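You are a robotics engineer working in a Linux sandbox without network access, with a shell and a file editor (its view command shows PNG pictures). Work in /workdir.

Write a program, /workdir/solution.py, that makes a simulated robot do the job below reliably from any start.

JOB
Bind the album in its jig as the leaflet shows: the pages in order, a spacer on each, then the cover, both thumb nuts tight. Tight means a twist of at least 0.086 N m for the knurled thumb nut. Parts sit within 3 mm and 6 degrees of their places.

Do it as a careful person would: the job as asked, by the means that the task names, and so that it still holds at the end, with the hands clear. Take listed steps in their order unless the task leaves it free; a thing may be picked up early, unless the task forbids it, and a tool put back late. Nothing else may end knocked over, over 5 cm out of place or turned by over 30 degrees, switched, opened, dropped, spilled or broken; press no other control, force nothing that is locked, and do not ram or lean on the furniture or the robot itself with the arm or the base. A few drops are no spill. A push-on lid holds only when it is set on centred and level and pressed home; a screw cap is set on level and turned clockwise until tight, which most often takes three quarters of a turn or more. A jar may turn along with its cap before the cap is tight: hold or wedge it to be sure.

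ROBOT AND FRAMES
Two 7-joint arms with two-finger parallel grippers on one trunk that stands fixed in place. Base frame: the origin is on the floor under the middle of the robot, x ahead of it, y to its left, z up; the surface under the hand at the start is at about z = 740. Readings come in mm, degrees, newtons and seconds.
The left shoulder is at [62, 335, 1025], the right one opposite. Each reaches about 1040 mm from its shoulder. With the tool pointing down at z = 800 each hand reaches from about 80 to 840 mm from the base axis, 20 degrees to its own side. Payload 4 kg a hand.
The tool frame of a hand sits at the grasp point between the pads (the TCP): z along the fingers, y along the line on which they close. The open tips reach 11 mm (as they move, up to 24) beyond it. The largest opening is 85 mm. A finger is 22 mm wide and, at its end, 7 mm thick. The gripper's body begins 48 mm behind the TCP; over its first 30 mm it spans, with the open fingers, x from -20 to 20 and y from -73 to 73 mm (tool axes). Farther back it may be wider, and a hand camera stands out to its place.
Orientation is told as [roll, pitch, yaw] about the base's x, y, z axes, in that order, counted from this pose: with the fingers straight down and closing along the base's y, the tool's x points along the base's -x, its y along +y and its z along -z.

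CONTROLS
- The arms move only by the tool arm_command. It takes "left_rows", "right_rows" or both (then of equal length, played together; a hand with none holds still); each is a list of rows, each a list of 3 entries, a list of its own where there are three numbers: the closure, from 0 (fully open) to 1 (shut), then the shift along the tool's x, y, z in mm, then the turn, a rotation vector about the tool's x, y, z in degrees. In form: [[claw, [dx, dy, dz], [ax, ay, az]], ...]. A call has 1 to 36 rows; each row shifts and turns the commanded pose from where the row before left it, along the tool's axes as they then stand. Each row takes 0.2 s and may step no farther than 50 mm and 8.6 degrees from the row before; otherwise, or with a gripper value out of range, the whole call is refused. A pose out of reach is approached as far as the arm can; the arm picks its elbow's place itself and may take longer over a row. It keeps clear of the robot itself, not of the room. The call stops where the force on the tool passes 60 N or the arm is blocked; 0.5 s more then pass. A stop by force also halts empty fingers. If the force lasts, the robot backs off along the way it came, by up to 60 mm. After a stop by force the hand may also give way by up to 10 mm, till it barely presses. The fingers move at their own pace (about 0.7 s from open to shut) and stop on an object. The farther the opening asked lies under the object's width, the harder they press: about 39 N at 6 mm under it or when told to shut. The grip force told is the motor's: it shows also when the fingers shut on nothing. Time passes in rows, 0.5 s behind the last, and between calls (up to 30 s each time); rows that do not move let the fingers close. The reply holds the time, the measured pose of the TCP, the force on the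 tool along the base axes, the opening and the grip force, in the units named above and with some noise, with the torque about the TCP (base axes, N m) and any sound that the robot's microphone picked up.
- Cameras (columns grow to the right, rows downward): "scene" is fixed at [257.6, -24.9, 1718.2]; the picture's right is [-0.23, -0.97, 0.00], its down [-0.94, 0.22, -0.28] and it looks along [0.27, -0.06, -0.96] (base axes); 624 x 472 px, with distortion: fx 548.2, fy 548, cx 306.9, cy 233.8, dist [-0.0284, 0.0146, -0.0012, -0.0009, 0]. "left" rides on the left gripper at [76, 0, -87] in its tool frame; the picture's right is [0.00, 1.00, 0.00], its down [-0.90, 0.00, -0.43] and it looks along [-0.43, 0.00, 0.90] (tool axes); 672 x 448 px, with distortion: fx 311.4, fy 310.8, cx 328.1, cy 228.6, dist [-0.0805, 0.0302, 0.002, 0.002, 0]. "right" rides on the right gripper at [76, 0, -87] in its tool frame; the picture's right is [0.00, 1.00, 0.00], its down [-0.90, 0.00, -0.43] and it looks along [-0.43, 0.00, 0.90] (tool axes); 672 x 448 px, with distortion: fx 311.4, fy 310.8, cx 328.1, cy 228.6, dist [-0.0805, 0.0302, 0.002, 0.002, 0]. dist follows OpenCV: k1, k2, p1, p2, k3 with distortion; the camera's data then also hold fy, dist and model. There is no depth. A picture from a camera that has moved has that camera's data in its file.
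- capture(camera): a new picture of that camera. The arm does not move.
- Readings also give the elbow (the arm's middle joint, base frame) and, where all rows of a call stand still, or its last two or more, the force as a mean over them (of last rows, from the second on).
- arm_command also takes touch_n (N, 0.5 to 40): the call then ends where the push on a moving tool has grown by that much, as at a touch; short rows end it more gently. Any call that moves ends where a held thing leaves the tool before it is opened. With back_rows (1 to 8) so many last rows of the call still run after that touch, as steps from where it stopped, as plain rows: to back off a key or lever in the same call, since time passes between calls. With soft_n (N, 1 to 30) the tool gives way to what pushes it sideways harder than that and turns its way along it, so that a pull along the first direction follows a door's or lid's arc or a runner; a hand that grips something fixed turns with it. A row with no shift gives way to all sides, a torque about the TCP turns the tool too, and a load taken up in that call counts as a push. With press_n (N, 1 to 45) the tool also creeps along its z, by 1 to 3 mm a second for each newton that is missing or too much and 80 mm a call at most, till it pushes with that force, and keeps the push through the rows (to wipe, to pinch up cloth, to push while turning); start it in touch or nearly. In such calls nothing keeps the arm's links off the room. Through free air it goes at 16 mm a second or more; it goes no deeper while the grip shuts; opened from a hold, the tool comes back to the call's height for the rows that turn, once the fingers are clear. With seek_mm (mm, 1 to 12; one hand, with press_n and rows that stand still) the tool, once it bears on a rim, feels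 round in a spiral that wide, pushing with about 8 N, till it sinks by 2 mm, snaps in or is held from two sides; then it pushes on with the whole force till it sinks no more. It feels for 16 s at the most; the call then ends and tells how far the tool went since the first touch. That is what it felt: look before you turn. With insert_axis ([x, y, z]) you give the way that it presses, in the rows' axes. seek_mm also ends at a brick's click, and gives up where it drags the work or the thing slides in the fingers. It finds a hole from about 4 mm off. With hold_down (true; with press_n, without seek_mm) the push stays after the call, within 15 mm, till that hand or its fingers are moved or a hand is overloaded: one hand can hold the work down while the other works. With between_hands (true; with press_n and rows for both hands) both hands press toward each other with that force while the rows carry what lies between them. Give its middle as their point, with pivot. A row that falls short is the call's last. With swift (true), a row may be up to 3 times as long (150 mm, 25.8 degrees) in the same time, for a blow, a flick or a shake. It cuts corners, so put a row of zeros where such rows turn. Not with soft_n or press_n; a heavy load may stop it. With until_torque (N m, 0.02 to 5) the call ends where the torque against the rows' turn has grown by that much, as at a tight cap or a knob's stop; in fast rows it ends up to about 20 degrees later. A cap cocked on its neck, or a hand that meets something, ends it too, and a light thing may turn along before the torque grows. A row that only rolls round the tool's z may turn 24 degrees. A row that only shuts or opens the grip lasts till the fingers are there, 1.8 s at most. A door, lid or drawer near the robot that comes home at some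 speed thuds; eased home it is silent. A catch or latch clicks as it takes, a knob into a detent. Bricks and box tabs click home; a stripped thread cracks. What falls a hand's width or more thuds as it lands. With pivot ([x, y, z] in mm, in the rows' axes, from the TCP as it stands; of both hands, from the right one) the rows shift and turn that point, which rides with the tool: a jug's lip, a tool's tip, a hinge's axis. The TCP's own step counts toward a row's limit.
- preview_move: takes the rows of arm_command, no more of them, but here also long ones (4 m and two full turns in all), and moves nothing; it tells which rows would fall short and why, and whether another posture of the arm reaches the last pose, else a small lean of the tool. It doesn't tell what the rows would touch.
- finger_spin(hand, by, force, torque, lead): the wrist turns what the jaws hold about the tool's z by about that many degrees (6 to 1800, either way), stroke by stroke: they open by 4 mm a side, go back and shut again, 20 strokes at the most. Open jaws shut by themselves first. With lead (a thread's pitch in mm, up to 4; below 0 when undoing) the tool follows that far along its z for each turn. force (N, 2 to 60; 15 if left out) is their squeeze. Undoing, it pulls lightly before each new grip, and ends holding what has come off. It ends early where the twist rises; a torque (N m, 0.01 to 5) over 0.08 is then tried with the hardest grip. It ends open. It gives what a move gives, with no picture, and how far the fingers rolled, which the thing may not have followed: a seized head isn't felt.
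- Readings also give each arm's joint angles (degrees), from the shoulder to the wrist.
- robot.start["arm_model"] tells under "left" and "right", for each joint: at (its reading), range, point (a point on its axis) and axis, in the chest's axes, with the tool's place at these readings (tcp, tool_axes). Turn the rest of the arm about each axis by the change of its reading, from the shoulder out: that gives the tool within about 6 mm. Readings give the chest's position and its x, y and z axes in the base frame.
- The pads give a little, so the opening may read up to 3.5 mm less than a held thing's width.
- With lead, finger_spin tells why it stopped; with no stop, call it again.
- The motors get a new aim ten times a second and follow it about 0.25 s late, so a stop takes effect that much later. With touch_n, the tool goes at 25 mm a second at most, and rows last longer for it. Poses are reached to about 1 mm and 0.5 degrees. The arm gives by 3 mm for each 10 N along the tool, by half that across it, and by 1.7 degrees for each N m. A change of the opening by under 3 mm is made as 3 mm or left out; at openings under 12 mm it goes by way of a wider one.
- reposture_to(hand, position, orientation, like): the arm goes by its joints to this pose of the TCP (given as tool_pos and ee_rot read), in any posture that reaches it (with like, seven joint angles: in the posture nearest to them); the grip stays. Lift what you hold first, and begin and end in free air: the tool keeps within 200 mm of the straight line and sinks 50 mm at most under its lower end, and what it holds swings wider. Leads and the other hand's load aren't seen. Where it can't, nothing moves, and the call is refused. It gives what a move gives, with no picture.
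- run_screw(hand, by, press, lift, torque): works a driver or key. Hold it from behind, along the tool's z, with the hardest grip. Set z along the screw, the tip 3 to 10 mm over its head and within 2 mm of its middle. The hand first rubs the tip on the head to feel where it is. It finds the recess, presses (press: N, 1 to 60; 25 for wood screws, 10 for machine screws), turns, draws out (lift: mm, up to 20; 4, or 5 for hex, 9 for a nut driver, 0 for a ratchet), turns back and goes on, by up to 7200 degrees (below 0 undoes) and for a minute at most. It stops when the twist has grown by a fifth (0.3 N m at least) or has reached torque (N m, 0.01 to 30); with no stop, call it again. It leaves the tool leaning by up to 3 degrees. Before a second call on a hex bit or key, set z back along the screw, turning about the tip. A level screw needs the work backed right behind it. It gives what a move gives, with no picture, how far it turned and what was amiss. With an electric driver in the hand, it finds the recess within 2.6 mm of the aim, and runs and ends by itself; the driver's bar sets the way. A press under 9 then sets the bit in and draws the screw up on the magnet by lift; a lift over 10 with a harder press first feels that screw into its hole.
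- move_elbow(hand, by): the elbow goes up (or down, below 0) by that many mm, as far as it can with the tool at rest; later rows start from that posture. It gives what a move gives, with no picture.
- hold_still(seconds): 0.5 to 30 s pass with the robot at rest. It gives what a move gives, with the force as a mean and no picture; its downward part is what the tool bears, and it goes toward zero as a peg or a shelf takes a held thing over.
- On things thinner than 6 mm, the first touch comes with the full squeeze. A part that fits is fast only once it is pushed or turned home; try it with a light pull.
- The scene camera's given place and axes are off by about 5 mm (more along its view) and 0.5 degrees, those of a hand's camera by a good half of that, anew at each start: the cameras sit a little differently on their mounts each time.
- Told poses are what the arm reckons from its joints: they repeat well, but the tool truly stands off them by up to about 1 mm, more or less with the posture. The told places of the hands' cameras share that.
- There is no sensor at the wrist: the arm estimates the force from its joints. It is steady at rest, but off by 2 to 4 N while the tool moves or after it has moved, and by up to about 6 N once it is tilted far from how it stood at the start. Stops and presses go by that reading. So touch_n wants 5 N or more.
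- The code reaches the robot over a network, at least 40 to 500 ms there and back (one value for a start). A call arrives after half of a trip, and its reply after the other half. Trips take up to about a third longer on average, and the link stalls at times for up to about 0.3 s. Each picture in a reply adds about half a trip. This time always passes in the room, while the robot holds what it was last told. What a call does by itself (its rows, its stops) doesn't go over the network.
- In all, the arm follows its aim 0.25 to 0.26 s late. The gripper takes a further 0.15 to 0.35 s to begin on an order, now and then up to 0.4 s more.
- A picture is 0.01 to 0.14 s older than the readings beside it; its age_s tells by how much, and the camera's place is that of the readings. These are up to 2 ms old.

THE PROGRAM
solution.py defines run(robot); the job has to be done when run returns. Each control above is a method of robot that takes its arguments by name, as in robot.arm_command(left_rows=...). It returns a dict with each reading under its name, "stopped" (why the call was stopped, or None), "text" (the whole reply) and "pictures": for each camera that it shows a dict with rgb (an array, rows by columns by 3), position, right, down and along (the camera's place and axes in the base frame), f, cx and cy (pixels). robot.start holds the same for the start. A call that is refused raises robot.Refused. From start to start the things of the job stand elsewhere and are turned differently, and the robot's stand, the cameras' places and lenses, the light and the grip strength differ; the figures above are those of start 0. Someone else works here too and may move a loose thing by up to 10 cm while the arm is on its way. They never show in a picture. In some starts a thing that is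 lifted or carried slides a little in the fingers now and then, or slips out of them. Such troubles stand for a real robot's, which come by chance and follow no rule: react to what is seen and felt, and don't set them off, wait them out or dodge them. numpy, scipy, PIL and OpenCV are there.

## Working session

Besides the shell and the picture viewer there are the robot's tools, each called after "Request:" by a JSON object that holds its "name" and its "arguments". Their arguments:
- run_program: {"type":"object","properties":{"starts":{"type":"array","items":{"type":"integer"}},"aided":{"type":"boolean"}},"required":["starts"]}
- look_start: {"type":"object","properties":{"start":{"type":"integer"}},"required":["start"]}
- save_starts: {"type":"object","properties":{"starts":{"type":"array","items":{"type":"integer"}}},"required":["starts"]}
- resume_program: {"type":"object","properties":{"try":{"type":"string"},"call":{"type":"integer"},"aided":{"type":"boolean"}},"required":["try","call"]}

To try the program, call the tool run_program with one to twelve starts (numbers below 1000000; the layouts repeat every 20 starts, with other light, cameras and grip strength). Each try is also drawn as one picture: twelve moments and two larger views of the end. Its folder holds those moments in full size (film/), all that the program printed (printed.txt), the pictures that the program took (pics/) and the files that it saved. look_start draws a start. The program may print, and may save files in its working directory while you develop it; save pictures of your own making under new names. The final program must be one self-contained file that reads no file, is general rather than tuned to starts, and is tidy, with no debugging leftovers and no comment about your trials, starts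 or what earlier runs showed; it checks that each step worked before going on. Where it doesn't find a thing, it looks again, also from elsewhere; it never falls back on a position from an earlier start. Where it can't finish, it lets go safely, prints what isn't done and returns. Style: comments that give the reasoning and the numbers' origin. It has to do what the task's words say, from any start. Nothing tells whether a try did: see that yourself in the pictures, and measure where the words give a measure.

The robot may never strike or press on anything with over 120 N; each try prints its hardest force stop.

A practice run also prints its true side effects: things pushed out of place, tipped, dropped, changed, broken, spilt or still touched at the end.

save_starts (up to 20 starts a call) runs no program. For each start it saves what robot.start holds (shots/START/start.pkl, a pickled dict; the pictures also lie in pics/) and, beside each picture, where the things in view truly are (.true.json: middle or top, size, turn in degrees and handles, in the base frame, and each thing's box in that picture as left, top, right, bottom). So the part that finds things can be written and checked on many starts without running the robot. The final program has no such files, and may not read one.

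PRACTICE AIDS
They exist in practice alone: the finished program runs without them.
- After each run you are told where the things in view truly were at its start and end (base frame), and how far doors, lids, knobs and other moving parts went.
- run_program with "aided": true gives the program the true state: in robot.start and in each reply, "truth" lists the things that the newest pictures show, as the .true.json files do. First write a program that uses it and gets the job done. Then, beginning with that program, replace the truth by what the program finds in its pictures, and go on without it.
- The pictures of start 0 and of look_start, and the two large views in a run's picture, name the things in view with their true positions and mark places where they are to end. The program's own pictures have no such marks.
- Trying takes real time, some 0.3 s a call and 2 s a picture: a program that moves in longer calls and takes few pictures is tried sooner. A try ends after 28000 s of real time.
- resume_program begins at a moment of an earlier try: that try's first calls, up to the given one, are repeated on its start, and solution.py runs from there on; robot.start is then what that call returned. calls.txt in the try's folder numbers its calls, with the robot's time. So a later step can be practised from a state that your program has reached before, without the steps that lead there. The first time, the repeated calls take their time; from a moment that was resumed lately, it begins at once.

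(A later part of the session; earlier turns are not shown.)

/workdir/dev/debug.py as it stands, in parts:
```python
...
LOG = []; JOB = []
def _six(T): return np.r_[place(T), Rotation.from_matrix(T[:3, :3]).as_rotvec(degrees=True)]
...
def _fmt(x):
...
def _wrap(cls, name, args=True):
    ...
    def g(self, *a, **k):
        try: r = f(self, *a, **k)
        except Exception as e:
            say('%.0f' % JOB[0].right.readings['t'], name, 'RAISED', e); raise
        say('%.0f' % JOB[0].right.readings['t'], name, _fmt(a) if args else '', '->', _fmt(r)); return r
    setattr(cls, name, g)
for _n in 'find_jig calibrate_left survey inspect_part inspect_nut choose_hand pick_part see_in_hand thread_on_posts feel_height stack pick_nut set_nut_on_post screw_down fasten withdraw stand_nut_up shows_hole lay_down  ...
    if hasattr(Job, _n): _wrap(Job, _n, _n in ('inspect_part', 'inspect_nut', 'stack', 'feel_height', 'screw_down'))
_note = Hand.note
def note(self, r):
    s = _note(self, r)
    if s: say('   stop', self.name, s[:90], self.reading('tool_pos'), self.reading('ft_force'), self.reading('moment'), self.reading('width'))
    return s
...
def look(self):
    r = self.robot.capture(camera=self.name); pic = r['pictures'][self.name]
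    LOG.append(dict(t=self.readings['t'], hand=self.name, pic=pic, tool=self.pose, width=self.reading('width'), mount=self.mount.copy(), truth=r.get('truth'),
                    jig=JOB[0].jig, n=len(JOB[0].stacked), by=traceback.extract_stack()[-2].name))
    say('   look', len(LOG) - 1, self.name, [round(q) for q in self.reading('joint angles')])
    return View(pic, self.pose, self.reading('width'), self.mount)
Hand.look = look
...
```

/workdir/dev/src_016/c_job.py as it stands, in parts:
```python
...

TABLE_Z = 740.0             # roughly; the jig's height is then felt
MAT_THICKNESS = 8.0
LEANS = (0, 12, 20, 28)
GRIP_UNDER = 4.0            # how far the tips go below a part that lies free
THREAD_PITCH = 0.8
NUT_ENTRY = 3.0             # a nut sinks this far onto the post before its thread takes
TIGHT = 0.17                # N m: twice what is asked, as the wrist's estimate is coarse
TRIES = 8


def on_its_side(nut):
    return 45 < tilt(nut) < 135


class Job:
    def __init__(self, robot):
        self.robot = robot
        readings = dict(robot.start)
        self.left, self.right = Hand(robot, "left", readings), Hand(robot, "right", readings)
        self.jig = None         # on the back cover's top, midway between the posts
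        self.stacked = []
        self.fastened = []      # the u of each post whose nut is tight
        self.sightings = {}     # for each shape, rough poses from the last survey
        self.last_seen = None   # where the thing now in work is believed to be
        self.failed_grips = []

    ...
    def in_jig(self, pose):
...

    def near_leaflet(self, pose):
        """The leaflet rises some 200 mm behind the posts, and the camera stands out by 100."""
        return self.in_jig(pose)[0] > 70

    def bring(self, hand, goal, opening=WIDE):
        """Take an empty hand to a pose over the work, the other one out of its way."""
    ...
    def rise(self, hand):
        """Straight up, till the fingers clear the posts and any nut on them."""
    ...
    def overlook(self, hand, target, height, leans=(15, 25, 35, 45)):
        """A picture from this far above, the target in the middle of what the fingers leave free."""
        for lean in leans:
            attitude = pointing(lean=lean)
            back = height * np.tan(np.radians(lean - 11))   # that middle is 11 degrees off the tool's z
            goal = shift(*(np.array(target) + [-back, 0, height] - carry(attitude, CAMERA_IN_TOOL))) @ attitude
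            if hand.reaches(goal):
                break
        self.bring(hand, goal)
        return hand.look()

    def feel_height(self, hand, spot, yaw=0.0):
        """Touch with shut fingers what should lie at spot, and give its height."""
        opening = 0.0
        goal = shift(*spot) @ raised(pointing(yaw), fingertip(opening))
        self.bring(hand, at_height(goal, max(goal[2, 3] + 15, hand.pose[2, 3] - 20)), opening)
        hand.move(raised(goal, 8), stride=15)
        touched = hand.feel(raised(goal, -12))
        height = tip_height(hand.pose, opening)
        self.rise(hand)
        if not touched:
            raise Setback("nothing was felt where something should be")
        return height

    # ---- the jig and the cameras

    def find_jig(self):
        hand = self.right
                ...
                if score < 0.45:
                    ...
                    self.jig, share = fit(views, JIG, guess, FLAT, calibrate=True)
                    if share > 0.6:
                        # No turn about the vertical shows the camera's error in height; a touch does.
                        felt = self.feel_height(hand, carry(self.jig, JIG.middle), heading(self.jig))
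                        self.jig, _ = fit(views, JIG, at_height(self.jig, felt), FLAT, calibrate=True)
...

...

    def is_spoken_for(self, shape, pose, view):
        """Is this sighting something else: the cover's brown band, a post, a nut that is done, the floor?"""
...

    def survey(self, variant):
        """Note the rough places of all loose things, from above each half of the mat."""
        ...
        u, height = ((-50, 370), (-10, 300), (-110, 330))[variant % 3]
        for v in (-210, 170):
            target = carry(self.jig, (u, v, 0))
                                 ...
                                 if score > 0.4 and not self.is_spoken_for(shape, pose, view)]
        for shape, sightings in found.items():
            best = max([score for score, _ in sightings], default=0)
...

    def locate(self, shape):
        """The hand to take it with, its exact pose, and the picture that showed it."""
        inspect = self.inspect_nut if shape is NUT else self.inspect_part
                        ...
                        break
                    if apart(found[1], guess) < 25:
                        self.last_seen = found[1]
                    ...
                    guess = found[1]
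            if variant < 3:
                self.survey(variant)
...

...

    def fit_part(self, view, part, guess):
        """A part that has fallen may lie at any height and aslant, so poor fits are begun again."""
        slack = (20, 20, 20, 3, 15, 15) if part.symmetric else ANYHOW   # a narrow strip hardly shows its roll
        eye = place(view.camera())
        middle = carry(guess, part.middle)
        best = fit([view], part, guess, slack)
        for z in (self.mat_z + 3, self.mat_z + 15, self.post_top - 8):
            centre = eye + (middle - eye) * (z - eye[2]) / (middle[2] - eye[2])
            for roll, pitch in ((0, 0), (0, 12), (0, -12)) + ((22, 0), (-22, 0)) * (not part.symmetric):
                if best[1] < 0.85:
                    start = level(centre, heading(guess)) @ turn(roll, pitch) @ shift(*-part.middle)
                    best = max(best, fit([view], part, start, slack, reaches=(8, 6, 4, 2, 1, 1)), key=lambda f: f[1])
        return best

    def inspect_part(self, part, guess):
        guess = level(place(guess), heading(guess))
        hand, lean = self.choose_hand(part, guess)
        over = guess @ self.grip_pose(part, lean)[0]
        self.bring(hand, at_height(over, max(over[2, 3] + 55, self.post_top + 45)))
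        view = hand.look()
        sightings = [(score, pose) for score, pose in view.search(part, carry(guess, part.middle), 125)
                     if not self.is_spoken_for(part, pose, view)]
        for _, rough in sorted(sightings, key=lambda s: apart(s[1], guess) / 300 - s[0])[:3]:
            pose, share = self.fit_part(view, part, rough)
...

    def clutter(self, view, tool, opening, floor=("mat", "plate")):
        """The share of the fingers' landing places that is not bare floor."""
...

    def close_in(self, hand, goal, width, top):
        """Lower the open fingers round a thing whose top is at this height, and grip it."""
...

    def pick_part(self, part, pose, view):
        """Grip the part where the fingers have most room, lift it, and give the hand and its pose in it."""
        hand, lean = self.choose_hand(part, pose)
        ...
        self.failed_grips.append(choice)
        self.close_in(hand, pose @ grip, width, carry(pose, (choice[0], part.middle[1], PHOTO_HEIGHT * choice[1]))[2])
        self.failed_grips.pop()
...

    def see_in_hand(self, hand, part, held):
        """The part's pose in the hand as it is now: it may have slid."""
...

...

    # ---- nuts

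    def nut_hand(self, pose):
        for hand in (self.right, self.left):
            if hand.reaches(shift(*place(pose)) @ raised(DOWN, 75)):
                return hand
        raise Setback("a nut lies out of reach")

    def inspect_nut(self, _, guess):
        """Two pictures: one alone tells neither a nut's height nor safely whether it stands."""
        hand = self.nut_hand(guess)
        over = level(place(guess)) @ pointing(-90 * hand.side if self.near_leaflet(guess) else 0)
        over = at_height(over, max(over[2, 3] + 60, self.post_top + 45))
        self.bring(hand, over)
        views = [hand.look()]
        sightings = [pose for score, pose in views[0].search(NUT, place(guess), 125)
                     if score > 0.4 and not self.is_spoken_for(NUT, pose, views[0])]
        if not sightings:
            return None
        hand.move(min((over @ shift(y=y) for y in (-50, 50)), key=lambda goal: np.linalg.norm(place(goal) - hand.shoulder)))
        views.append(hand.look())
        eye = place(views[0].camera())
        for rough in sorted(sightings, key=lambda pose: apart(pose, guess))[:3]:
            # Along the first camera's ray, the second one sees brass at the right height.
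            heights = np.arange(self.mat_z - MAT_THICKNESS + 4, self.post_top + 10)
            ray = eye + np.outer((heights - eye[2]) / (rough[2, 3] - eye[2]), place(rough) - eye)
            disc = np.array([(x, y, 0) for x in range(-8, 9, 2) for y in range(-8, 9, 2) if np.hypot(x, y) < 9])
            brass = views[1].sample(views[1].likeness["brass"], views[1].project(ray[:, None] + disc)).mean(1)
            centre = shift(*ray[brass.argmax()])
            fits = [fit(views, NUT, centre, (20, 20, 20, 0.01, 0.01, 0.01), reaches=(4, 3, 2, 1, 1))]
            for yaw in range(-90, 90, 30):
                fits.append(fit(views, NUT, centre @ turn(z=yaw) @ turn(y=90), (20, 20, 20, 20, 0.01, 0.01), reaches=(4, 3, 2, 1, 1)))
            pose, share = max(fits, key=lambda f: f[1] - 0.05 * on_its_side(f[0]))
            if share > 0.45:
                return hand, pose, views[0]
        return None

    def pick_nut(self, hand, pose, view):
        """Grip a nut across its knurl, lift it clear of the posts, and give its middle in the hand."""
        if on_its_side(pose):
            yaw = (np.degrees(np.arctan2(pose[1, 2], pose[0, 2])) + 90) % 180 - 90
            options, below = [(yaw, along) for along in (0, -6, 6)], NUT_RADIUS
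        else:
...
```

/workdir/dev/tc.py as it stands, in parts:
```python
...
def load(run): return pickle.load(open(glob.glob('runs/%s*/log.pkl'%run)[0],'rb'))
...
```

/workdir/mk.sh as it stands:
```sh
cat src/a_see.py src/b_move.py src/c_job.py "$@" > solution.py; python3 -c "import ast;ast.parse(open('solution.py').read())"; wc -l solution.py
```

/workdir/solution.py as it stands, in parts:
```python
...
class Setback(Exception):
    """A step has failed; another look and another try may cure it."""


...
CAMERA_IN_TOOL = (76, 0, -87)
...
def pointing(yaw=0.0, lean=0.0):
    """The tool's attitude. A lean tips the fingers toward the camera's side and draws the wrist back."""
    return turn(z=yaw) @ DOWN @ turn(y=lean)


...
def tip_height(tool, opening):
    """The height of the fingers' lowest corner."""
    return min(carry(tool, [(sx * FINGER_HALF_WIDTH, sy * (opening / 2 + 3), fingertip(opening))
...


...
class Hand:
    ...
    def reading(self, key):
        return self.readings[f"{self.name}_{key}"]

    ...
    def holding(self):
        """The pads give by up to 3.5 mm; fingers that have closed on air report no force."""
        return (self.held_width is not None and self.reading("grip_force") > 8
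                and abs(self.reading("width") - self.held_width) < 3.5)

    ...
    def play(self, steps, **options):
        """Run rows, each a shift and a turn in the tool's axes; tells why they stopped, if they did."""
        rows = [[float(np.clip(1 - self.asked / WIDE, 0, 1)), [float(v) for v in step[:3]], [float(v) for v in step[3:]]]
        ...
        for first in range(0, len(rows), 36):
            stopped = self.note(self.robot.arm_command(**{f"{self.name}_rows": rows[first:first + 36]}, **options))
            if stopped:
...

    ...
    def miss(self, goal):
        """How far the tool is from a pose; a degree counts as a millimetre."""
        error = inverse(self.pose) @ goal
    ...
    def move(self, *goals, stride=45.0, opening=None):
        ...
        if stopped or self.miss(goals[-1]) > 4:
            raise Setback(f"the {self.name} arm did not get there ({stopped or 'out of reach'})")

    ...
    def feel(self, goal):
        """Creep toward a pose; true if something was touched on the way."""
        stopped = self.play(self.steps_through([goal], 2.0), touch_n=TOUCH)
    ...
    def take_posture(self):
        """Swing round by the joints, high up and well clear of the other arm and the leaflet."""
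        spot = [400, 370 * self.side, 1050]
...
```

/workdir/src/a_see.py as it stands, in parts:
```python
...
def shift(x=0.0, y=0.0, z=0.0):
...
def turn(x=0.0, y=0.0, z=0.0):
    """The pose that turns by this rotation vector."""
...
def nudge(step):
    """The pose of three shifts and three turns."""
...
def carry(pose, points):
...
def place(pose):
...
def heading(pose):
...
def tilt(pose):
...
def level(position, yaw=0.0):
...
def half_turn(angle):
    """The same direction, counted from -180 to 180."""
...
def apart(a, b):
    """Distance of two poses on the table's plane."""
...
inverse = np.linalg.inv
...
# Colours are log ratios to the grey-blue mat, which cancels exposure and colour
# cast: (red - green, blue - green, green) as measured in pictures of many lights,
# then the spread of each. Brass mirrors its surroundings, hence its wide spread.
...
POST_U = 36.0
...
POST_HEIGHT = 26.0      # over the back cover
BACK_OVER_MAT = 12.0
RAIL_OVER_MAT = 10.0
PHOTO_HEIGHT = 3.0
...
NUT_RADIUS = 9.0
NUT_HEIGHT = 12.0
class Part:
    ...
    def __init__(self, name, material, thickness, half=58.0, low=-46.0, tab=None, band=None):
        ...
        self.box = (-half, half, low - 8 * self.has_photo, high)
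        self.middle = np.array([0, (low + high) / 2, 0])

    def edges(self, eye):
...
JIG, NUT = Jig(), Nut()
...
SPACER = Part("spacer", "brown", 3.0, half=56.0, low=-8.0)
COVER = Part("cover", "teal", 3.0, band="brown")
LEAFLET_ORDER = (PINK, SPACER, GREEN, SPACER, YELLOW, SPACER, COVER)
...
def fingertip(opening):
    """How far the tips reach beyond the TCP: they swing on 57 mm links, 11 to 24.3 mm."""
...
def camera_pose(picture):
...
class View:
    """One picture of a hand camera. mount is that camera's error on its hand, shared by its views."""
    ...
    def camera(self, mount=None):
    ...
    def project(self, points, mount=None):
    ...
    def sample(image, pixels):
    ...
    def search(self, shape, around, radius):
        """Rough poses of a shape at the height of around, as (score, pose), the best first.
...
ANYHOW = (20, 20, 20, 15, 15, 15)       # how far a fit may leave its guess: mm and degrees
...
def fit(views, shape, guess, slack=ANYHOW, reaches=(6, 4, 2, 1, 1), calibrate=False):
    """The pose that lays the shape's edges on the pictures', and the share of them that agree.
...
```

View /workdir/pics/sp.png

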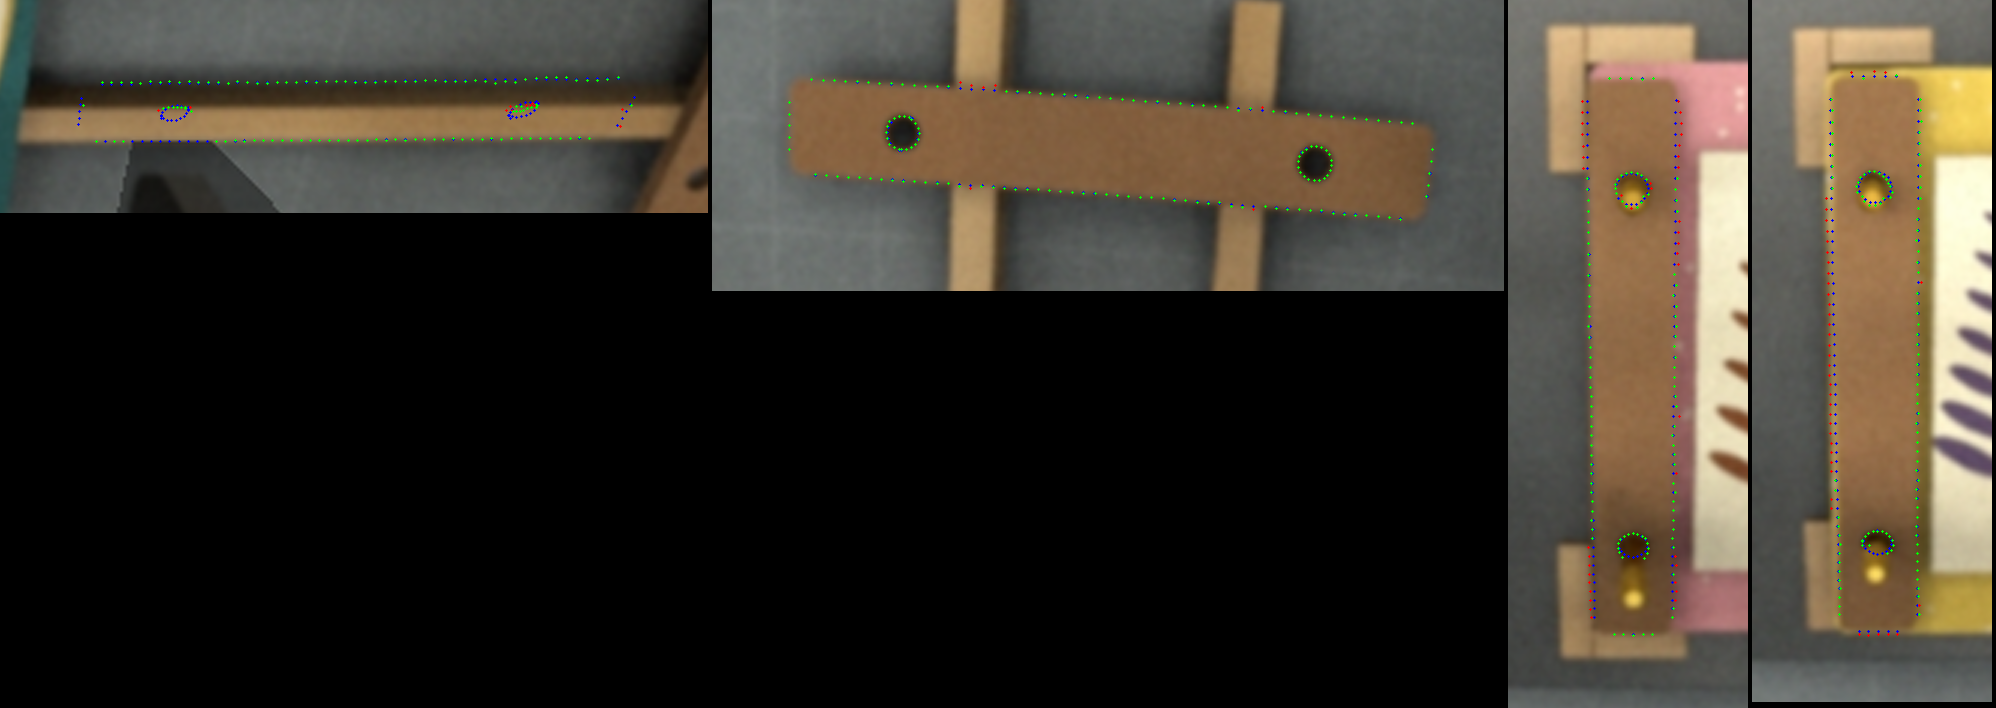

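```bash
cd /workdir && cat > src/b_move.py <<'EOF'


# ---------------------------------------------------------------- moving

class Setback(Exception):
    """A step has failed; another look and another try may cure it."""


DOWN = turn(x=180)          # fingers down and closing along y, the camera on the far side
WRIST_BEHIND_TCP = 309.0    # from the arm's model, as is the shoulder's place
WRIST_REACH = 705.0         # from the shoulder; the stretched arm makes 733
FINGER_HALF_WIDTH = 11.0
WIDE = 85.0
TOUCH = 6.0                 # N: just over the drift of the force estimate
POSTURE = [0, 20, 0, 90, 0, 70, 0]   # elbow up, and the wrist's roll in the middle of its range
STILL = [np.zeros(6)] * 2   # rows in which the lagging arm comes to rest


def pointing(yaw=0.0, lean=0.0):
    """The tool's attitude. A lean tips the fingers toward the camera's side and draws the wrist back."""
    return turn(z=yaw) @ DOWN @ turn(y=lean)


def raised(pose, by):
    return shift(z=by) @ pose


def at_height(pose, z):
    return raised(pose, z - pose[2, 3])


def tip_height(tool, opening):
    """The height of the fingers' lowest corner."""
    return min(carry(tool, [(sx * FINGER_HALF_WIDTH, sy * (opening / 2 + 3), fingertip(opening))
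                            for sx in (-1, 1) for sy in (-1, 1)])[:, 2])


def tool_yaw(tool):
    return np.degrees(np.arctan2(tool[0, 1], -tool[1, 1]))


class Hand:
    def __init__(self, robot, name, readings):
        self.robot, self.name, self.readings = robot, name, readings
        self.side = 1 if name == "left" else -1
        self.shoulder = np.array([62, 335 * self.side, 1025])
        self.park = shift(330, 480 * self.side, 1050) @ DOWN
        self.camera_in_tool = inverse(self.pose) @ camera_pose(readings["pictures"][name])
        self.mount = np.zeros(6)
        self.calibrated = False
        self.asked = WIDE       # the opening last ordered
        self.load = None        # the pose, in the tool's frame, of what should be in the fingers
        self.load_width = 0.0

    def reading(self, key):
        return self.readings[f"{self.name}_{key}"]

    def note(self, reply):
        self.readings.update(reply)
        return reply["stopped"]

    @property
    def pose(self):
        pose = shift(*self.reading("tool_pos"))
        # The robot counts its angles from the pose with the camera on the near side.
        pose[:3, :3] = Rotation.from_euler("xyz", self.reading("ee_rot"), degrees=True).as_matrix() @ np.diag([-1, 1, -1])
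        return pose

    @property
    def holding(self):
        """The pads give by up to 3.5 mm; fingers that have closed on air stand narrower and report no force."""
        return (self.load is not None and self.reading("grip_force") > 8
                and abs(self.reading("width") - self.load_width) < 3.5)

    def reaches(self, *poses):
        return all(np.linalg.norm(carry(pose, [0, 0, -WRIST_BEHIND_TCP]) - self.shoulder) < WRIST_REACH for pose in poses)

    def look(self):
        picture = self.robot.capture(camera=self.name)["pictures"][self.name]
        return View(picture, self.camera_in_tool, self.reading("width"), self.mount)

    def play(self, steps, **options):
        """Run rows, each a shift and a turn in the tool's axes; tells why they stopped, if they did."""
        closure = float(np.clip(1 - self.asked / WIDE, 0, 1))
        rows = [[closure, [float(v) for v in step[:3]], [float(v) for v in step[3:]]] for step in steps]
        stopped = None
        while rows and not stopped:
            stopped = self.note(self.robot.arm_command(**{f"{self.name}_rows": rows[:36]}, **options))
            del rows[:36]
        if self.load is not None and not self.holding:
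            raise Setback("the fingers do not hold it")
        return stopped

    def steps_through(self, goals, stride):
        """Rows along straight lines. The yaw goes the way round that keeps the last joint in its range."""
        steps, here = [], self.pose
        roll = -self.side * self.reading("joint angles")[6]   # counted so that it grows with the yaw
        for goal in goals:
            yaw = tool_yaw(here)
            swing = half_turn(roll + tool_yaw(goal) - yaw) - roll
            roll += swing
            start, end = (Rotation.from_matrix((turn(z=-tool_yaw(pose)) @ pose)[:3, :3]) for pose in (here, goal))
            tipping = (start.inv() * end).as_rotvec(degrees=True)
            origin, way = place(here), place(goal) - place(here)
            count = int(max(np.linalg.norm(way) / stride, (abs(swing) + np.linalg.norm(tipping)) / 8.4)) + 1
            for s in np.arange(1, count + 1) / count:
                there = level(origin + s * way, yaw + s * swing) @ turn(*start.as_rotvec(degrees=True)) @ turn(*s * tipping)
                step = inverse(here) @ there
                steps.append(np.r_[place(step), Rotation.from_matrix(step[:3, :3]).as_rotvec(degrees=True)])
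                here = there
        return steps

    def miss(self, goal):
        """How far the tool is from a pose; a degree counts as a millimetre."""
        error = inverse(self.pose) @ goal
        return max(np.linalg.norm(place(error)), np.degrees(Rotation.from_matrix(error[:3, :3]).magnitude()))

    def move(self, *goals, stride=45.0, opening=None, within=2.0):
        """Go through free air. A move lands within about 1 mm, a long one worse; a poor landing is made again."""
        if opening is not None:
            self.asked = opening
        for _ in range(4):
            stopped = self.play(self.steps_through(goals, stride) + STILL)
            goals = goals[-1:]
            if stopped or self.miss(goals[0]) < within:
                break
        if stopped or self.miss(goals[0]) > 2.0:
            raise Setback(f"the {self.name} arm did not get there ({stopped or 'out of reach'})")

    def feel(self, goal, force=TOUCH):
        """Creep toward a pose; true if something was touched on the way."""
        return self.play(self.steps_through([goal], 2.0), touch_n=force) is not None

    def open(self, opening):
        self.asked, self.load = min(opening, WIDE), None
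        self.play(STILL)

    def grip(self, pose, width, squeeze=8.0):
        """Close on the thing at this pose; 6 mm under its width gives the full force."""
        self.asked, self.load, self.load_width = width - squeeze, inverse(self.pose) @ pose, width
        self.play(np.zeros((3, 6)))

    def take_posture(self):
        """Swing round by the joints, high up and well clear of the other arm and the leaflet."""
        spot = [400, 370 * self.side, 1050]
        self.asked = WIDE
        self.play(self.steps_through([shift(*(spot - place(self.pose))) @ self.pose], 45.0))
        self.note(self.robot.reposture_to(hand=self.name, position=spot, orientation=[0, 0, 180], like=POSTURE))
EOF
python3 - <<'EOF'
p='src/c_job.py'; s=open(p).read()
def rep(a,b):
    global s
    assert s.count(a)==1,(s.count(a),a)
    s=s.replace(a,b)
def between(a,b,new):
    global s
    i=s.index(a); j=s.index(b,i); s=s[:i]+new+s[j:]
between("TABLE_Z =","def on_its_side",'''TABLE_Z = 740.0             # roughly; the jig's height is then felt
MAT_THICKNESS = 8.0
MAT_U, MAT_V = (-205, 125), (-419, 381)   # the mat's extent in the jig's frame
LEANS = (0, 12, 20, 28)
GRIP_UNDER = 4.0            # how far the tips go below a part that lies free
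EXACT = 0.45                # mm: a landing good enough for the posts
# The tips of the posts guide a hole from about 1.4 mm off; after a miss, spots that far away are tried.
AIMS = ((0, 0), (0, 0), (1.2, 0), (-1.2, 0), (0, 1.2), (0, -1.2))
NUT_WIDTH = 2 * NUT_RADIUS
NUT_ENTRY = 3.0             # a nut sinks this far onto the post before its thread takes
THREAD_PITCH = 0.8          # M5
STROKE_YAW, STROKE = 150.0, 240.0   # the right wrist rolls freely from 150 down to -90 degrees
TIGHT = 0.17                # N m: twice what is asked, as the wrist's estimate is coarse
TRIES = 12


''')
rep("    def near_leaflet(self, pose):",'''    def floor_under(self, point):
        u, v, _ = carry(inverse(self.jig), point)
        return self.mat_z - MAT_THICKNESS * (not (MAT_U[0] < u < MAT_U[1] and MAT_V[0] < v < MAT_V[1]))

    def post(self, u):
        return level(carry(self.jig, (u, 0, POST_HEIGHT)))

    def near_leaflet(self, pose):''')
rep("carry(attitude, CAMERA_IN_TOOL)","place(attitude @ hand.camera_in_tool)")
between("    def feel_height","    # ---- the jig and",'''    def feel_height(self, spot, highest, lowest, force=TOUCH):
        """Come down on a spot with the right hand's shut fingers, and give the height at which they touch."""
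        hand, opening = self.right, 0.0
        attitude = shift(*spot[:2]) @ pointing(heading(self.jig)) @ shift(z=-fingertip(opening))
        self.bring(hand, raised(attitude, max(highest + 6, self.post_top + NUT_HEIGHT + 8)), opening)
        hand.move(raised(attitude, highest + 6), stride=15)
        touched = hand.feel(raised(attitude, lowest - 4), force)
        height = tip_height(hand.pose, opening)
        self.rise(hand)
        if not touched:
            raise Setback("nothing was felt where something should be")
        return height

''')
rep("felt = self.feel_height(hand, carry(self.jig, JIG.middle), heading(self.jig))","felt = self.feel_height(carry(self.jig, JIG.middle), height + 5, height - 10)")
between("    def is_spoken_for","    def survey",'''    def sight(self, view, shape, around, radius):
        """Rough poses of a shape, less what only looks like it: the cover's brown band, the floor."""
        covers = [pose for score, pose in view.search(COVER, around, radius + 25) if score > 0.5] if shape is SPACER else []
        return [(score, pose) for score, pose in view.search(shape, around, radius)
                if score > 0.35 and all(apart(pose, cover) > 12 for cover in covers)
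                and MAT_U[0] - 40 < self.in_jig(pose)[0] < MAT_U[1] + 80 and abs(self.in_jig(pose)[1]) < 600]

''')
between("        for v in (-210, 170):","        for shape, sightings in found",'''        self.overviews = []
        for v in (-210, 170):
            target = carry(self.jig, (u, v, 0))
            self.overviews.append(self.overlook(self.right, target, height))
            for shape in wanted:
                found[shape] += self.sight(self.overviews[-1], shape, target - [0, 0, 6 * (shape is NUT)], 330)
''')
rep('''        self.sightings = {}     # for each shape, rough poses from the last survey
''','''        self.overviews = []     # the pictures of the last survey
        self.sightings = {}     # for each shape, the rough poses that they show
''')
between("    def fit_part","    def inspect_part",'''    def fit_part(self, view, part, guess):
        """A part that has fallen may lie at any height and aslant, so poor fits are begun again."""
        slack = (20, 20, 20, 3, 15, 15) if part.symmetric else ANYHOW   # a narrow strip hardly shows its roll
        eye = place(view.camera())
        middle = carry(guess, part.middle)
        best = guess, 0.0
        for roll, pitch in ((0, 0), (0, 12), (0, -12)) + ((22, 0), (-22, 0)) * (not part.symmetric):
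            for z in (middle[2], self.mat_z + 3, self.post_top - 8):
                centre = eye + (middle - eye) * (z - eye[2]) / (middle[2] - eye[2])
                start = level(centre, heading(guess)) @ turn(roll, pitch) @ shift(*-part.middle)
                pose, share = fit([view], part, start, slack, reaches=(7, 5, 3, 2, 1, 1))
                # Something narrower, like a rail, fits only where it would reach into the mat.
                if share > best[1] and all(corner[2] > self.floor_under(corner) - 6 for corner in carry(pose, part.corners)):
                    best = pose, share
                if best[1] > (0.85 if apart(best[0], self.jig) > 3 else 0.65):   # the posts hide some of the holes
                    return best
        return best

''')
between("        sightings = [(score, pose) for score, pose in view.search(part,","        for _, rough in sorted",'''        sightings = self.sight(view, part, carry(guess, part.middle), 125)
''')
between("    def close_in","    def pick_part",'''    def close_in(self, hand, goal, pose, width, top):
        """Lower the open fingers round the thing at pose, whose top is at this height, and grip it."""
        opening = width + 10
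        hand.move(at_height(goal, hand.pose[2, 3]), opening=opening)
        hand.move(raised(goal, top + 4 - tip_height(goal, opening)), stride=15)
        if hand.feel(goal):
            if tip_height(hand.pose, opening) > top + 1.5:
                raise Setback("a finger came down on something")
            # The tips rest on what the thing lies on; a light push keeps them down as they close.
            hand.play([np.r_[hand.pose[:3, :3].T @ [0, 0, -1.2], 0, 0, 0]])
        hand.grip(pose, width)

''')
rep('"""Grip the part where the fingers have most room, lift it, and give the hand and its pose in it."""','"""Grip the part where the fingers have most room, and lift it; gives the hand."""')
between("        self.close_in(hand, pose @ grip","    def see_in_hand",'''        top = carry(pose, (choice[0], part.middle[1], PHOTO_HEIGHT * choice[1]))[2]
        self.close_in(hand, pose @ grip, pose, width, top)
        self.failed_grips.pop()
        hand.load[1, 3] = inverse(grip)[1, 3]   # the fingers have centred the part between them
        lowest = min(tip_height(hand.pose, width), *carry(pose, part.corners)[:, 2])
        hand.move(raised(hand.pose, max(self.post_top + 6 - lowest, 5)), stride=12)
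        return hand

''')
between("    def see_in_hand","    # ---- nuts",'''    def see_in_hand(self, hand, part):
        """Note the part's pose in the hand as it is now: it may have slid."""
        view = hand.look()
        guess = view.tool @ hand.load
        slack = (20, 20, 20, 1, 15, 15) if part.symmetric else ANYHOW
        pose, share = fit([view], part, guess, slack)
        for step in ((8, 0, 0, 0, 0, 0), (-8, 0, 0, 0, 0, 0), (0, 0, 0, 0, 10, 0), (0, 0, 0, 0, -10, 0)):
            if share < 0.8:
                again = fit([view], part, guess @ nudge(step), slack, reaches=(10, 6, 4, 2, 1, 1))
                pose, share = max((pose, share), again, key=lambda f: f[1])
        if share < 0.55:
            raise Setback(f"the {part.name} is not seen in the hand")
        hand.load = inverse(view.tool) @ pose

    def thread_on_posts(self, hand, part):
        """Lower the held part over both posts and let it go there."""
        width = hand.load_width

        def tool_for(underside, aim):
            return at_height(self.jig @ shift(*aim), underside + part.thickness) @ inverse(hand.load)

        self.see_in_hand(hand, part)
        for aim in AIMS:
            hang = max(-tip_height(tool_for(0, aim), width), 0)   # of the fingertips below the part
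            hand.move(tool_for(self.post_top + hang + 4, aim), stride=35)
            self.see_in_hand(hand, part)
            hand.move(tool_for(self.post_top + 3, aim), within=EXACT)
            # The fingertips stop short of the stack and its photo; the part slides down the rest.
            floor = self.stack_top + (PHOTO_HEIGHT if part is SPACER else 0)
            hand.feel(tool_for(floor + 1 + hang, aim))
            if (hand.pose @ hand.load)[2, 3] - part.thickness < self.post_top - 3:
                hand.open(width + 8)
                self.last_seen = at_height(self.jig, self.stack_top + part.thickness)
                self.rise(hand)
                return
            hand.move(raised(hand.pose, 8), stride=10)
        raise Setback(f"the {part.name} does not go over the posts")

    def is_home(self, part, pose):
        """Are both holes seen round the posts, and is the part felt to lie on the stack?"""
        holes = carry(inverse(self.jig) @ pose, [(-POST_U, 0, 0), (POST_U, 0, 0)])
        if np.abs(holes[:, :2] - [(-POST_U, 0), (POST_U, 0)]).max() > 3:
            return False
        seat = self.stack_top + part.thickness
        # A picture tells the height to some 3 mm only. A firmer second touch frees a part that has jammed.
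        return any(self.feel_height(place(self.jig), max(seat, pose[2, 3]), seat, force) < seat + 1.5
                   for force in (TOUCH, 2 * TOUCH))

    def stack(self, part):
        """One go at getting the part onto the posts; true once it is found lying there."""
        pose, view = self.locate(part)
        if self.is_home(part, pose):
            self.stacked.append(part)
            return True
        self.thread_on_posts(self.pick_part(part, pose, view), part)
        return False

''')
rep('"""The hand to take it with, its exact pose, and the picture that showed it."""','"""The exact pose of one such thing, and the picture that shows it; a hand is left above it."""')
between("                    if apart(found[1], guess)","            if variant < 3",'''                    if apart(found[0], guess) < 25:
                        self.last_seen = found[0]
                        return found
                    guess = found[0]
''')
rep('''            if share > 0.6:
                return hand, pose, view
''','''            if share > 0.6:
                return pose, view
''')
s=s[:s.index("    def nut_hand")]+'''    def nut_hand(self, pose):
        for hand in (self.right, self.left):
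            if hand.reaches(shift(*place(pose)) @ raised(DOWN, 75)):
                return hand
        raise Setback("a nut lies out of reach")

    def fit_nut(self, views, rough):
        """The pose of a nut seen from two places, and the share of its outline that agrees."""
        # Along the first camera's ray, the second one sees brass at the right height.
        eye = place(views[0].camera())
        heights = np.arange(self.mat_z - MAT_THICKNESS + 4, self.post_top + 10)
        ray = eye + np.outer((heights - eye[2]) / (rough[2, 3] - eye[2]), place(rough) - eye)
        disc = np.array([(x, y, 0) for x in range(-8, 9, 2) for y in range(-8, 9, 2) if np.hypot(x, y) < NUT_RADIUS])
        brass = views[1].sample(views[1].likeness["brass"], views[1].project(ray[:, None] + disc)).mean(1)
        centre = shift(*ray[brass.argmax()])
        reaches = (4, 3, 2, 1, 1)
        fits = [fit(views, NUT, centre, (20, 20, 20, 0.01, 0.01, 0.01), reaches)]
        fits += [fit(views, NUT, centre @ turn(z=yaw) @ turn(y=90), (20, 20, 20, 20, 0.01, 0.01), reaches)
                 for yaw in range(-90, 90, 30)]
        # A lying nut has a free angle to fit with, so it has to do better than a standing one.
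        return max(fits, key=lambda f: f[1] - 0.05 * on_its_side(f[0]))

    def inspect_nut(self, _, guess):
        """Two pictures: one alone tells neither a nut's height nor safely whether it stands."""
        hand = self.nut_hand(guess)
        over = level(place(guess)) @ pointing(-90 * hand.side if self.near_leaflet(guess) else 0)
        over = at_height(over, max(over[2, 3] + 60, self.post_top + 45))
        self.bring(hand, over)
        views = [hand.look()]
        sightings = [pose for _, pose in self.sight(views[0], NUT, place(guess), 125)]
        if not sightings:
            return None
        hand.move(min((over @ shift(y=y) for y in (-50, 50)), key=lambda goal: np.linalg.norm(place(goal) - hand.shoulder)))
        views.append(hand.look())
        for rough in sorted(sightings, key=lambda pose: apart(pose, guess))[:4]:
            pose, share = self.fit_nut(views, rough)
            if share > 0.45 and all(apart(pose, self.post(u)) > 10 for u in self.fastened):
                if not on_its_side(pose) and shows_hole(views, pose):
                    pose = pose @ turn(x=180)
                return pose, views[0]
        return None

    def pick_nut(self, pose, view):
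        """Grip a nut across its knurl and lift it clear of the posts; gives the hand."""
        hand = self.nut_hand(pose)
        outward = -90 * hand.side   # the yaw at which a nut is tipped over
        lean, below = 0, NUT_HEIGHT / 2
        if on_its_side(pose):
            axis = np.degrees(np.arctan2(pose[1, 2], pose[0, 2]))
            yaw = outward / 2 + half_turn(2 * axis - outward) / 2
            options, below = [(yaw, along) for along in (0, -6, 6)], NUT_RADIUS
        elif tilt(pose) > 90:
            options, lean = [(outward + by, 0) for by in (0, 25, -25)], -15
        else:
            yaws = (outward, outward + 25) if self.near_leaflet(pose) else (0, 30, -30, 60, -60, 90)
            options = [(yaw, 0) for yaw in yaws]
        floor = ("mat", "plate") if self.floor_under(place(pose)) == self.mat_z else ("wood", "cream")

        def goal(yaw, along):
            tool = shift(*place(pose)) @ pointing(yaw, lean) @ shift(along, 0, -fingertip(NUT_WIDTH))
            return raised(tool, pose[2, 3] - below + 1.5 - tip_height(tool, NUT_WIDTH))

        choice = min(options, key=lambda o: self.clutter(view, goal(*o), NUT_WIDTH + 10, floor)
                     + 0.02 * options.index(o) + self.failed_grips.count(o))
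        self.failed_grips.append(choice)
        self.close_in(hand, goal(*choice), pose, NUT_WIDTH, pose[2, 3] + below)
        self.failed_grips.pop()
        hand.load[1, 3] = 0   # the fingers have centred it
        self.rise(hand)
        return hand

    def gauge_nut(self):
        """Note where the held nut is: a touch on the cover gives its height, a picture then the rest."""
        hand = self.right
        standing = level(carry(self.jig, (0, 0, 0))) @ pointing(STROKE_YAW) @ shift(*-place(hand.load))
        standing = raised(standing, self.stack_top + NUT_HEIGHT / 2 - self.jig[2, 3])
        hand.move(at_height(standing, hand.pose[2, 3]), stride=35)
        hand.move(raised(standing, 8), stride=15)
        if not hand.feel(raised(standing, -6)):
            raise Setback("the held nut does not meet the cover")
        view = hand.look()
        guess = at_height(level(place(view.tool @ hand.load)), self.stack_top + NUT_HEIGHT / 2)
        pose, share = fit([view], NUT, guess, (20, 20, 0.01, 0.01, 0.01, 0.01))
        if share < 0.3:
            raise Setback("the nut is not seen in the hand")
        hand.load = inverse(view.tool) @ pose
        hand.load[1, 3] = 0

    def set_nut_on_post(self, u):
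        """Lower the held nut till it has sunk over the post's tip; gives the height of its foot."""
        hand = self.right
        for aim in AIMS:
            self.gauge_nut()
            on_tip = self.post(u) @ shift(*aim, NUT_HEIGHT / 2) @ pointing(STROKE_YAW) @ shift(*-place(hand.load))
            above = raised(on_tip, 4)
            hand.move(at_height(hand.pose, above[2, 3]), stride=15)
            hand.move(above, stride=15, within=EXACT)
            touched = hand.feel(raised(on_tip, -NUT_ENTRY - 4))
            sunk = on_tip[2, 3] - hand.pose[2, 3]
            if touched and sunk > NUT_ENTRY / 2:
                return self.post_top - sunk
            hand.move(above, stride=10)
        raise Setback("the nut does not go onto the post")

    def round_nut(self, u, foot):
        """Bring the open fingers round the nut on this post, with the wrist wound back for a stroke."""
        hand = self.right
        goal = at_height(self.post(u), foot + 2 + fingertip(NUT_WIDTH)) @ pointing(STROKE_YAW)
        if apart(hand.pose, goal) > 4 or hand.pose[2, 3] > goal[2, 3] + 4:
            self.rise(hand)
            self.bring(hand, at_height(goal, self.post_top + NUT_HEIGHT + 35), NUT_WIDTH + 10)
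        else:
            # A row that only rolls may be long, so the way back is rolled first.
            hand.play([(0, 0, 0, 0, 0, -20)] * int((STROKE_YAW - tool_yaw(hand.pose)) % 360 // 20))
        hand.move(goal, stride=12, within=EXACT)

    def run_down(self, u, foot):
        """Long strokes of the wrist bring a nut whose foot is at this height to within a turn of the cover."""
        hand = self.right
        advance = STROKE / 360 * THREAD_PITCH
        rows = int(STROKE / 20)
        while foot - advance > self.stack_top + 0.4:
            if not hand.holding:
                self.round_nut(u, foot)
                hand.grip(at_height(self.post(u), foot + NUT_HEIGHT / 2), NUT_WIDTH, squeeze=4)
            if hand.play([(0, 0, advance / rows, 0, 0, STROKE / rows)] * rows):
                raise Setback("a stroke on the nut was stopped")
            foot -= advance
            hand.open(NUT_WIDTH + 10)
        hand.open(NUT_WIDTH + 10)

    def tighten(self, u):
        """The robot's own strokes are slow, but they feel the twist well."""
        hand = self.right
        for _ in range(8):
            self.round_nut(u, self.stack_top + 0.5)
            stopped = hand.note(self.robot.finger_spin(hand=hand.name, by=180, force=18, torque=TIGHT, lead=THREAD_PITCH))
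            hand.open(NUT_WIDTH + 10)
            if stopped and "torque" in stopped:
                self.rise(hand)
                return
        raise Setback("the nut does not come tight")

    def nut_foot(self, u):
        """The height of the foot of the nut on this post, felt on its top."""
        return self.feel_height(place(self.post(u)), self.post_top + NUT_HEIGHT, self.stack_top + NUT_HEIGHT) - NUT_HEIGHT

    def fasten(self, u):
        """One go at getting a nut tight on this post; true once it is."""
        pose, view = self.locate(NUT)
        if tilt(pose) < 45 and apart(pose, self.post(u)) < 3:
            foot = self.nut_foot(u)
        else:
            hand = self.pick_nut(pose, view)
            if tilt(pose) > 45:
                # Leaning by 55 degrees tips it a quarter turn on: from its cap to its side, from there to an end.
                self.lay_down(hand, pointing(-90 * hand.side, 55))
                return False
            if hand is self.left:
                self.lay_down(hand, hand.pose)   # where the right hand reaches it
                return False
            foot = self.set_nut_on_post(u)
        self.last_seen = at_height(self.post(u), foot + NUT_HEIGHT / 2)
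        self.run_down(u, foot)
        self.tighten(u)
        # A cocked nut resists too, but it stands high.
        if self.nut_foot(u) > self.stack_top + 1.5:
            raise Setback("the nut is not down on the cover")
        self.fastened.append(u)
        return True

    # ---- the whole

    def free_spot(self, hand):
        """The barest place on the mat in front of the row that this hand and the right one reach."""
        patch = np.array([(u, v, 0) for u in range(-60, 61, 6) for v in range(-45, 46, 6)])

        def bareness(spot):
            pixels = [view.project(carry(spot, patch))[None] for view in self.overviews]
            return np.max([view.sample(view.likeness["mat"], p) > 0.1 for view, p in zip(self.overviews, pixels)], 0).mean()

        spots = [self.jig @ shift(MAT_U[0] + 70, v, -BACK_OVER_MAT) for v in range(-240, 241, 40)]
        return max((spot for spot in spots if all(h.reaches(spot @ raised(DOWN, 90)) for h in (hand, self.right))),
                   key=lambda spot: bareness(spot) - apart(spot, hand.pose) / 20000)

    def lay_down(self, hand, attitude):
        """Set the load on a free spot, with the tool in this attitude, and let go."""
        self.rise(hand)
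        down = shift(*(place(self.free_spot(hand)) - place(attitude))) @ attitude
        down = raised(down, self.mat_z - tip_height(down, hand.load_width))
        hand.move(at_height(down, hand.pose[2, 3]), stride=35)
        hand.move(raised(down, 15), stride=15)
        hand.feel(raised(down, -1))
        self.last_seen = hand.pose @ hand.load
        hand.open(hand.load_width + 10)
        self.rise(hand)

    def withdraw(self):
        """After a setback: lay down what is held, unless it is on the posts, and lift the open hands."""
        for hand in (self.left, self.right):
            if hand.load is not None:
                lost = hand.pose @ hand.load
                if hand.holding and (lost[2, 3] > self.post_top + NUT_HEIGHT / 2 - 1 or apart(lost, self.jig) > POST_U + 3):
                    self.lay_down(hand, hand.pose)
                else:
                    self.last_seen = at_height(lost, self.mat_z + RAIL_OVER_MAT)
                    hand.open(hand.load_width + 10)
            self.rise(hand)

    def insist(self, step, subject):
        """Repeat a step, each time from a fresh look, till it is seen to be done."""
        self.last_seen, self.failed_grips = None, []
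        trouble = None
        for _ in range(TRIES):
            try:
                if trouble:
                    self.withdraw()
                trouble = None
                if step(subject):
                    return
            except Setback as setback:
                print(f"Trying again: {setback}.")
                trouble = setback
        raise Setback(trouble or "it took too many tries")

    def bind(self):
        for hand in (self.left, self.right):
            hand.take_posture()
        self.find_jig()
        for part in LEAFLET_ORDER:
            self.insist(self.stack, part)
        for u in (POST_U, -POST_U):
            self.insist(self.fasten, u)
        self.tighten(self.fastened[0])   # the second nut may have eased the first


def shows_hole(views, pose):
    return False


def run(robot):
    job = Job(robot)
    try:
        job.bind()
        print("The album is bound.")
    except (Setback, robot.Refused) as reason:
        print("Not done:", reason)
        job.withdraw()
    job.right.move(raised(job.right.pose, 100))
'''
open(p,'w').write(s)
p='src/a_see.py'; s=open(p).read()
rep('''        self.middle = np.array([0, (low + high) / 2, 0])
''','''        self.corners = [(u, v, -thickness) for u in (-half, half) for v in (low, high)]
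        self.middle = np.array([0, (low + high) / 2, 0])
''')
open(p,'w').write(s)
p='dev/debug.py'; s=open(p).read()
between("for _n in 'find_jig","_note = Hand.note","""for _n in 'find_jig calibrate_left survey inspect_part inspect_nut pick_part see_in_hand thread_on_posts is_home feel_height stack pick_nut gauge_nut set_nut_on_post run_down tighten fasten withdraw lay_down check_album leave'.split():
    if hasattr(Job, _n): _wrap(Job, _n, _n in ('inspect_part', 'inspect_nut', 'stack', 'feel_height', 'run_down', 'tighten'))
""")
rep("""'->', _fmt(r)); return r""","""'->', _fmt(r), *(['load', _fmt(h.load)] for h in (JOB[0].left, JOB[0].right) if h.load is not None)); return r""")
rep("tool=self.pose, width","tool=self.pose, cit=self.camera_in_tool, load=self.load, width")
rep("return View(pic, self.pose,","return View(pic, self.camera_in_tool,")
open(p,'w').write(s)
EOF
sh mk.sh dev/debug.py; python3 -m pyflakes solution.py 2>&1 | head
```

```text
1281 solution.py
python3.13: No module named pyflakes
```

```bash
cd /workdir && cat > dev/e11.py <<'EOF'

def bind(self):
    for hand in (self.left, self.right): hand.take_posture()
    self.find_jig()
    self.stacked = list(LEAFLET_ORDER); self.survey(0); self.stacked = []
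    print([ _six(p)[:2] for p in self.sightings[NUT]])
    first = list(self.sightings[NUT][:2])
    for n, g in enumerate(first):
        self.last_seen = g
        for i in range(4 if n == 0 else 2):
            try:
                pose, view = self.locate(NUT)
                tr = [(t['centre'], t['tilt'], t['yaw']) for t in (LOG[-1]['truth'] or []) if 'nut' in t['name'] and np.linalg.norm(np.array(t['centre']) - place(pose)) < 30]
                print(len(LOG) - 2, place(pose).round(1), round(tilt(pose)), round(np.degrees(np.arctan2(pose[1, 2], pose[0, 2]))), tr)
                hand = self.pick_nut(pose if on_its_side(pose) else pose @ turn(x=180), view)
                self.lay_down(hand, pointing(-90 * hand.side, 55))
            except Setback as e:
                print('setback', e); self.withdraw()
Job.bind = bind
EOF
sh mk.sh dev/debug.py dev/e11.py
```

```text
1300 solution.py
```

Request:
{"name": "run_program", "arguments": {"starts": [9], "aided": true}}

```text
start 9: the program ran to its end; ended at 189 s after 101 calls; force stops 0; side effects: none; picture: runs/018_start9/film.png
truly, at the start (base frame, mm): pink album page middle [520.0, -352.0, 760.0], turned -88.0 degrees; spacer strip middle [520.0, 67.0, 759.0], turned -90.0 degrees; green album page middle [520.0, 141.0, 760.0], turned -92.0 degrees; spacer strip middle [520.0, 220.0, 759.0], turned -90.0 degrees; yellow album page middle [520.0, -6.0, 760.0], turned -89.0 degrees; spacer strip middle [520.0, -428.0, 759.0], turned -90.0 degrees; front cover middle [520.0, -255.0, 759.0], turned -91.0 degrees; knurled thumb nut middle [407.0, -436.0, 754.0], turned -164.0 degrees; knurled thumb nut middle [306.0, -225.0, 749.0], turned -86.0 degrees; back cover middle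 [520.0, -130.0, 771.0], turned -90.0 degrees; album leaflet middle [789.0, -112.0, 873.0], turned -84.0 degrees; album project board middle [480.0, -130.0, 750.0], turned -90.0 degrees
truly, at the end (base frame, mm): pink album page middle [520.0, -352.0, 760.0], turned -88.0 degrees; spacer strip middle [520.0, 67.0, 759.0], turned -90.0 degrees; green album page middle [520.0, 141.0, 760.0], turned -92.0 degrees; spacer strip middle [520.0, 220.0, 759.0], turned -90.0 degrees; yellow album page middle [520.0, -6.0, 760.0], turned -89.0 degrees; spacer strip middle [520.0, -428.0, 759.0], turned -90.0 degrees; front cover middle [520.0, -255.0, 759.0], turned -91.0 degrees; knurled thumb nut middle [384.0, -297.0, 757.0], turned -179.0 degrees; knurled thumb nut middle [304.0, -226.0, 749.0], turned -91.0 degrees; album project board middle [480.0, -130.0, 750.0], turned -90.0 degrees; back cover middle [520.0, -130.0, 771.0], turned -90.0 degrees
[array([ 305.91, -223.97]), array([ 407.91, -437.97]), array([ 277.91, -441.97]), array([505.91, -25.97]), array([ 277.91, -555.97]), array([ 278.14, -173.97]), array([555.91, -23.97])]
6 [ 305.7 -223.9  745. ] 0 93 [([306.0, -225.0, 749.0], 90, -86.0)]
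setback the fingers do not hold it
8 [ 301.7 -221.1  738.2] 90 -88 [([306.0, -224.0, 749.0], 89, -66.0)]
setback the fingers do not hold it
10 [ 303.  -221.3  746. ] 0 -178 [([302.0, -222.0, 749.0], 89, -89.0)]
setback the fingers do not hold it
12 [ 303.1 -224.   745.4] 0 -173 [([302.0, -224.0, 749.0], 89, -116.0)]
setback the fingers do not hold it
14 [ 403.6 -437.1  746.4] 90 41 [([407.0, -436.0, 754.0], 0, -164.0)]
16 [ 383.4 -323.4  748.7] 0 1 [([386.0, -324.0, 754.0], 0, -114.0)]
The album is bound.
```

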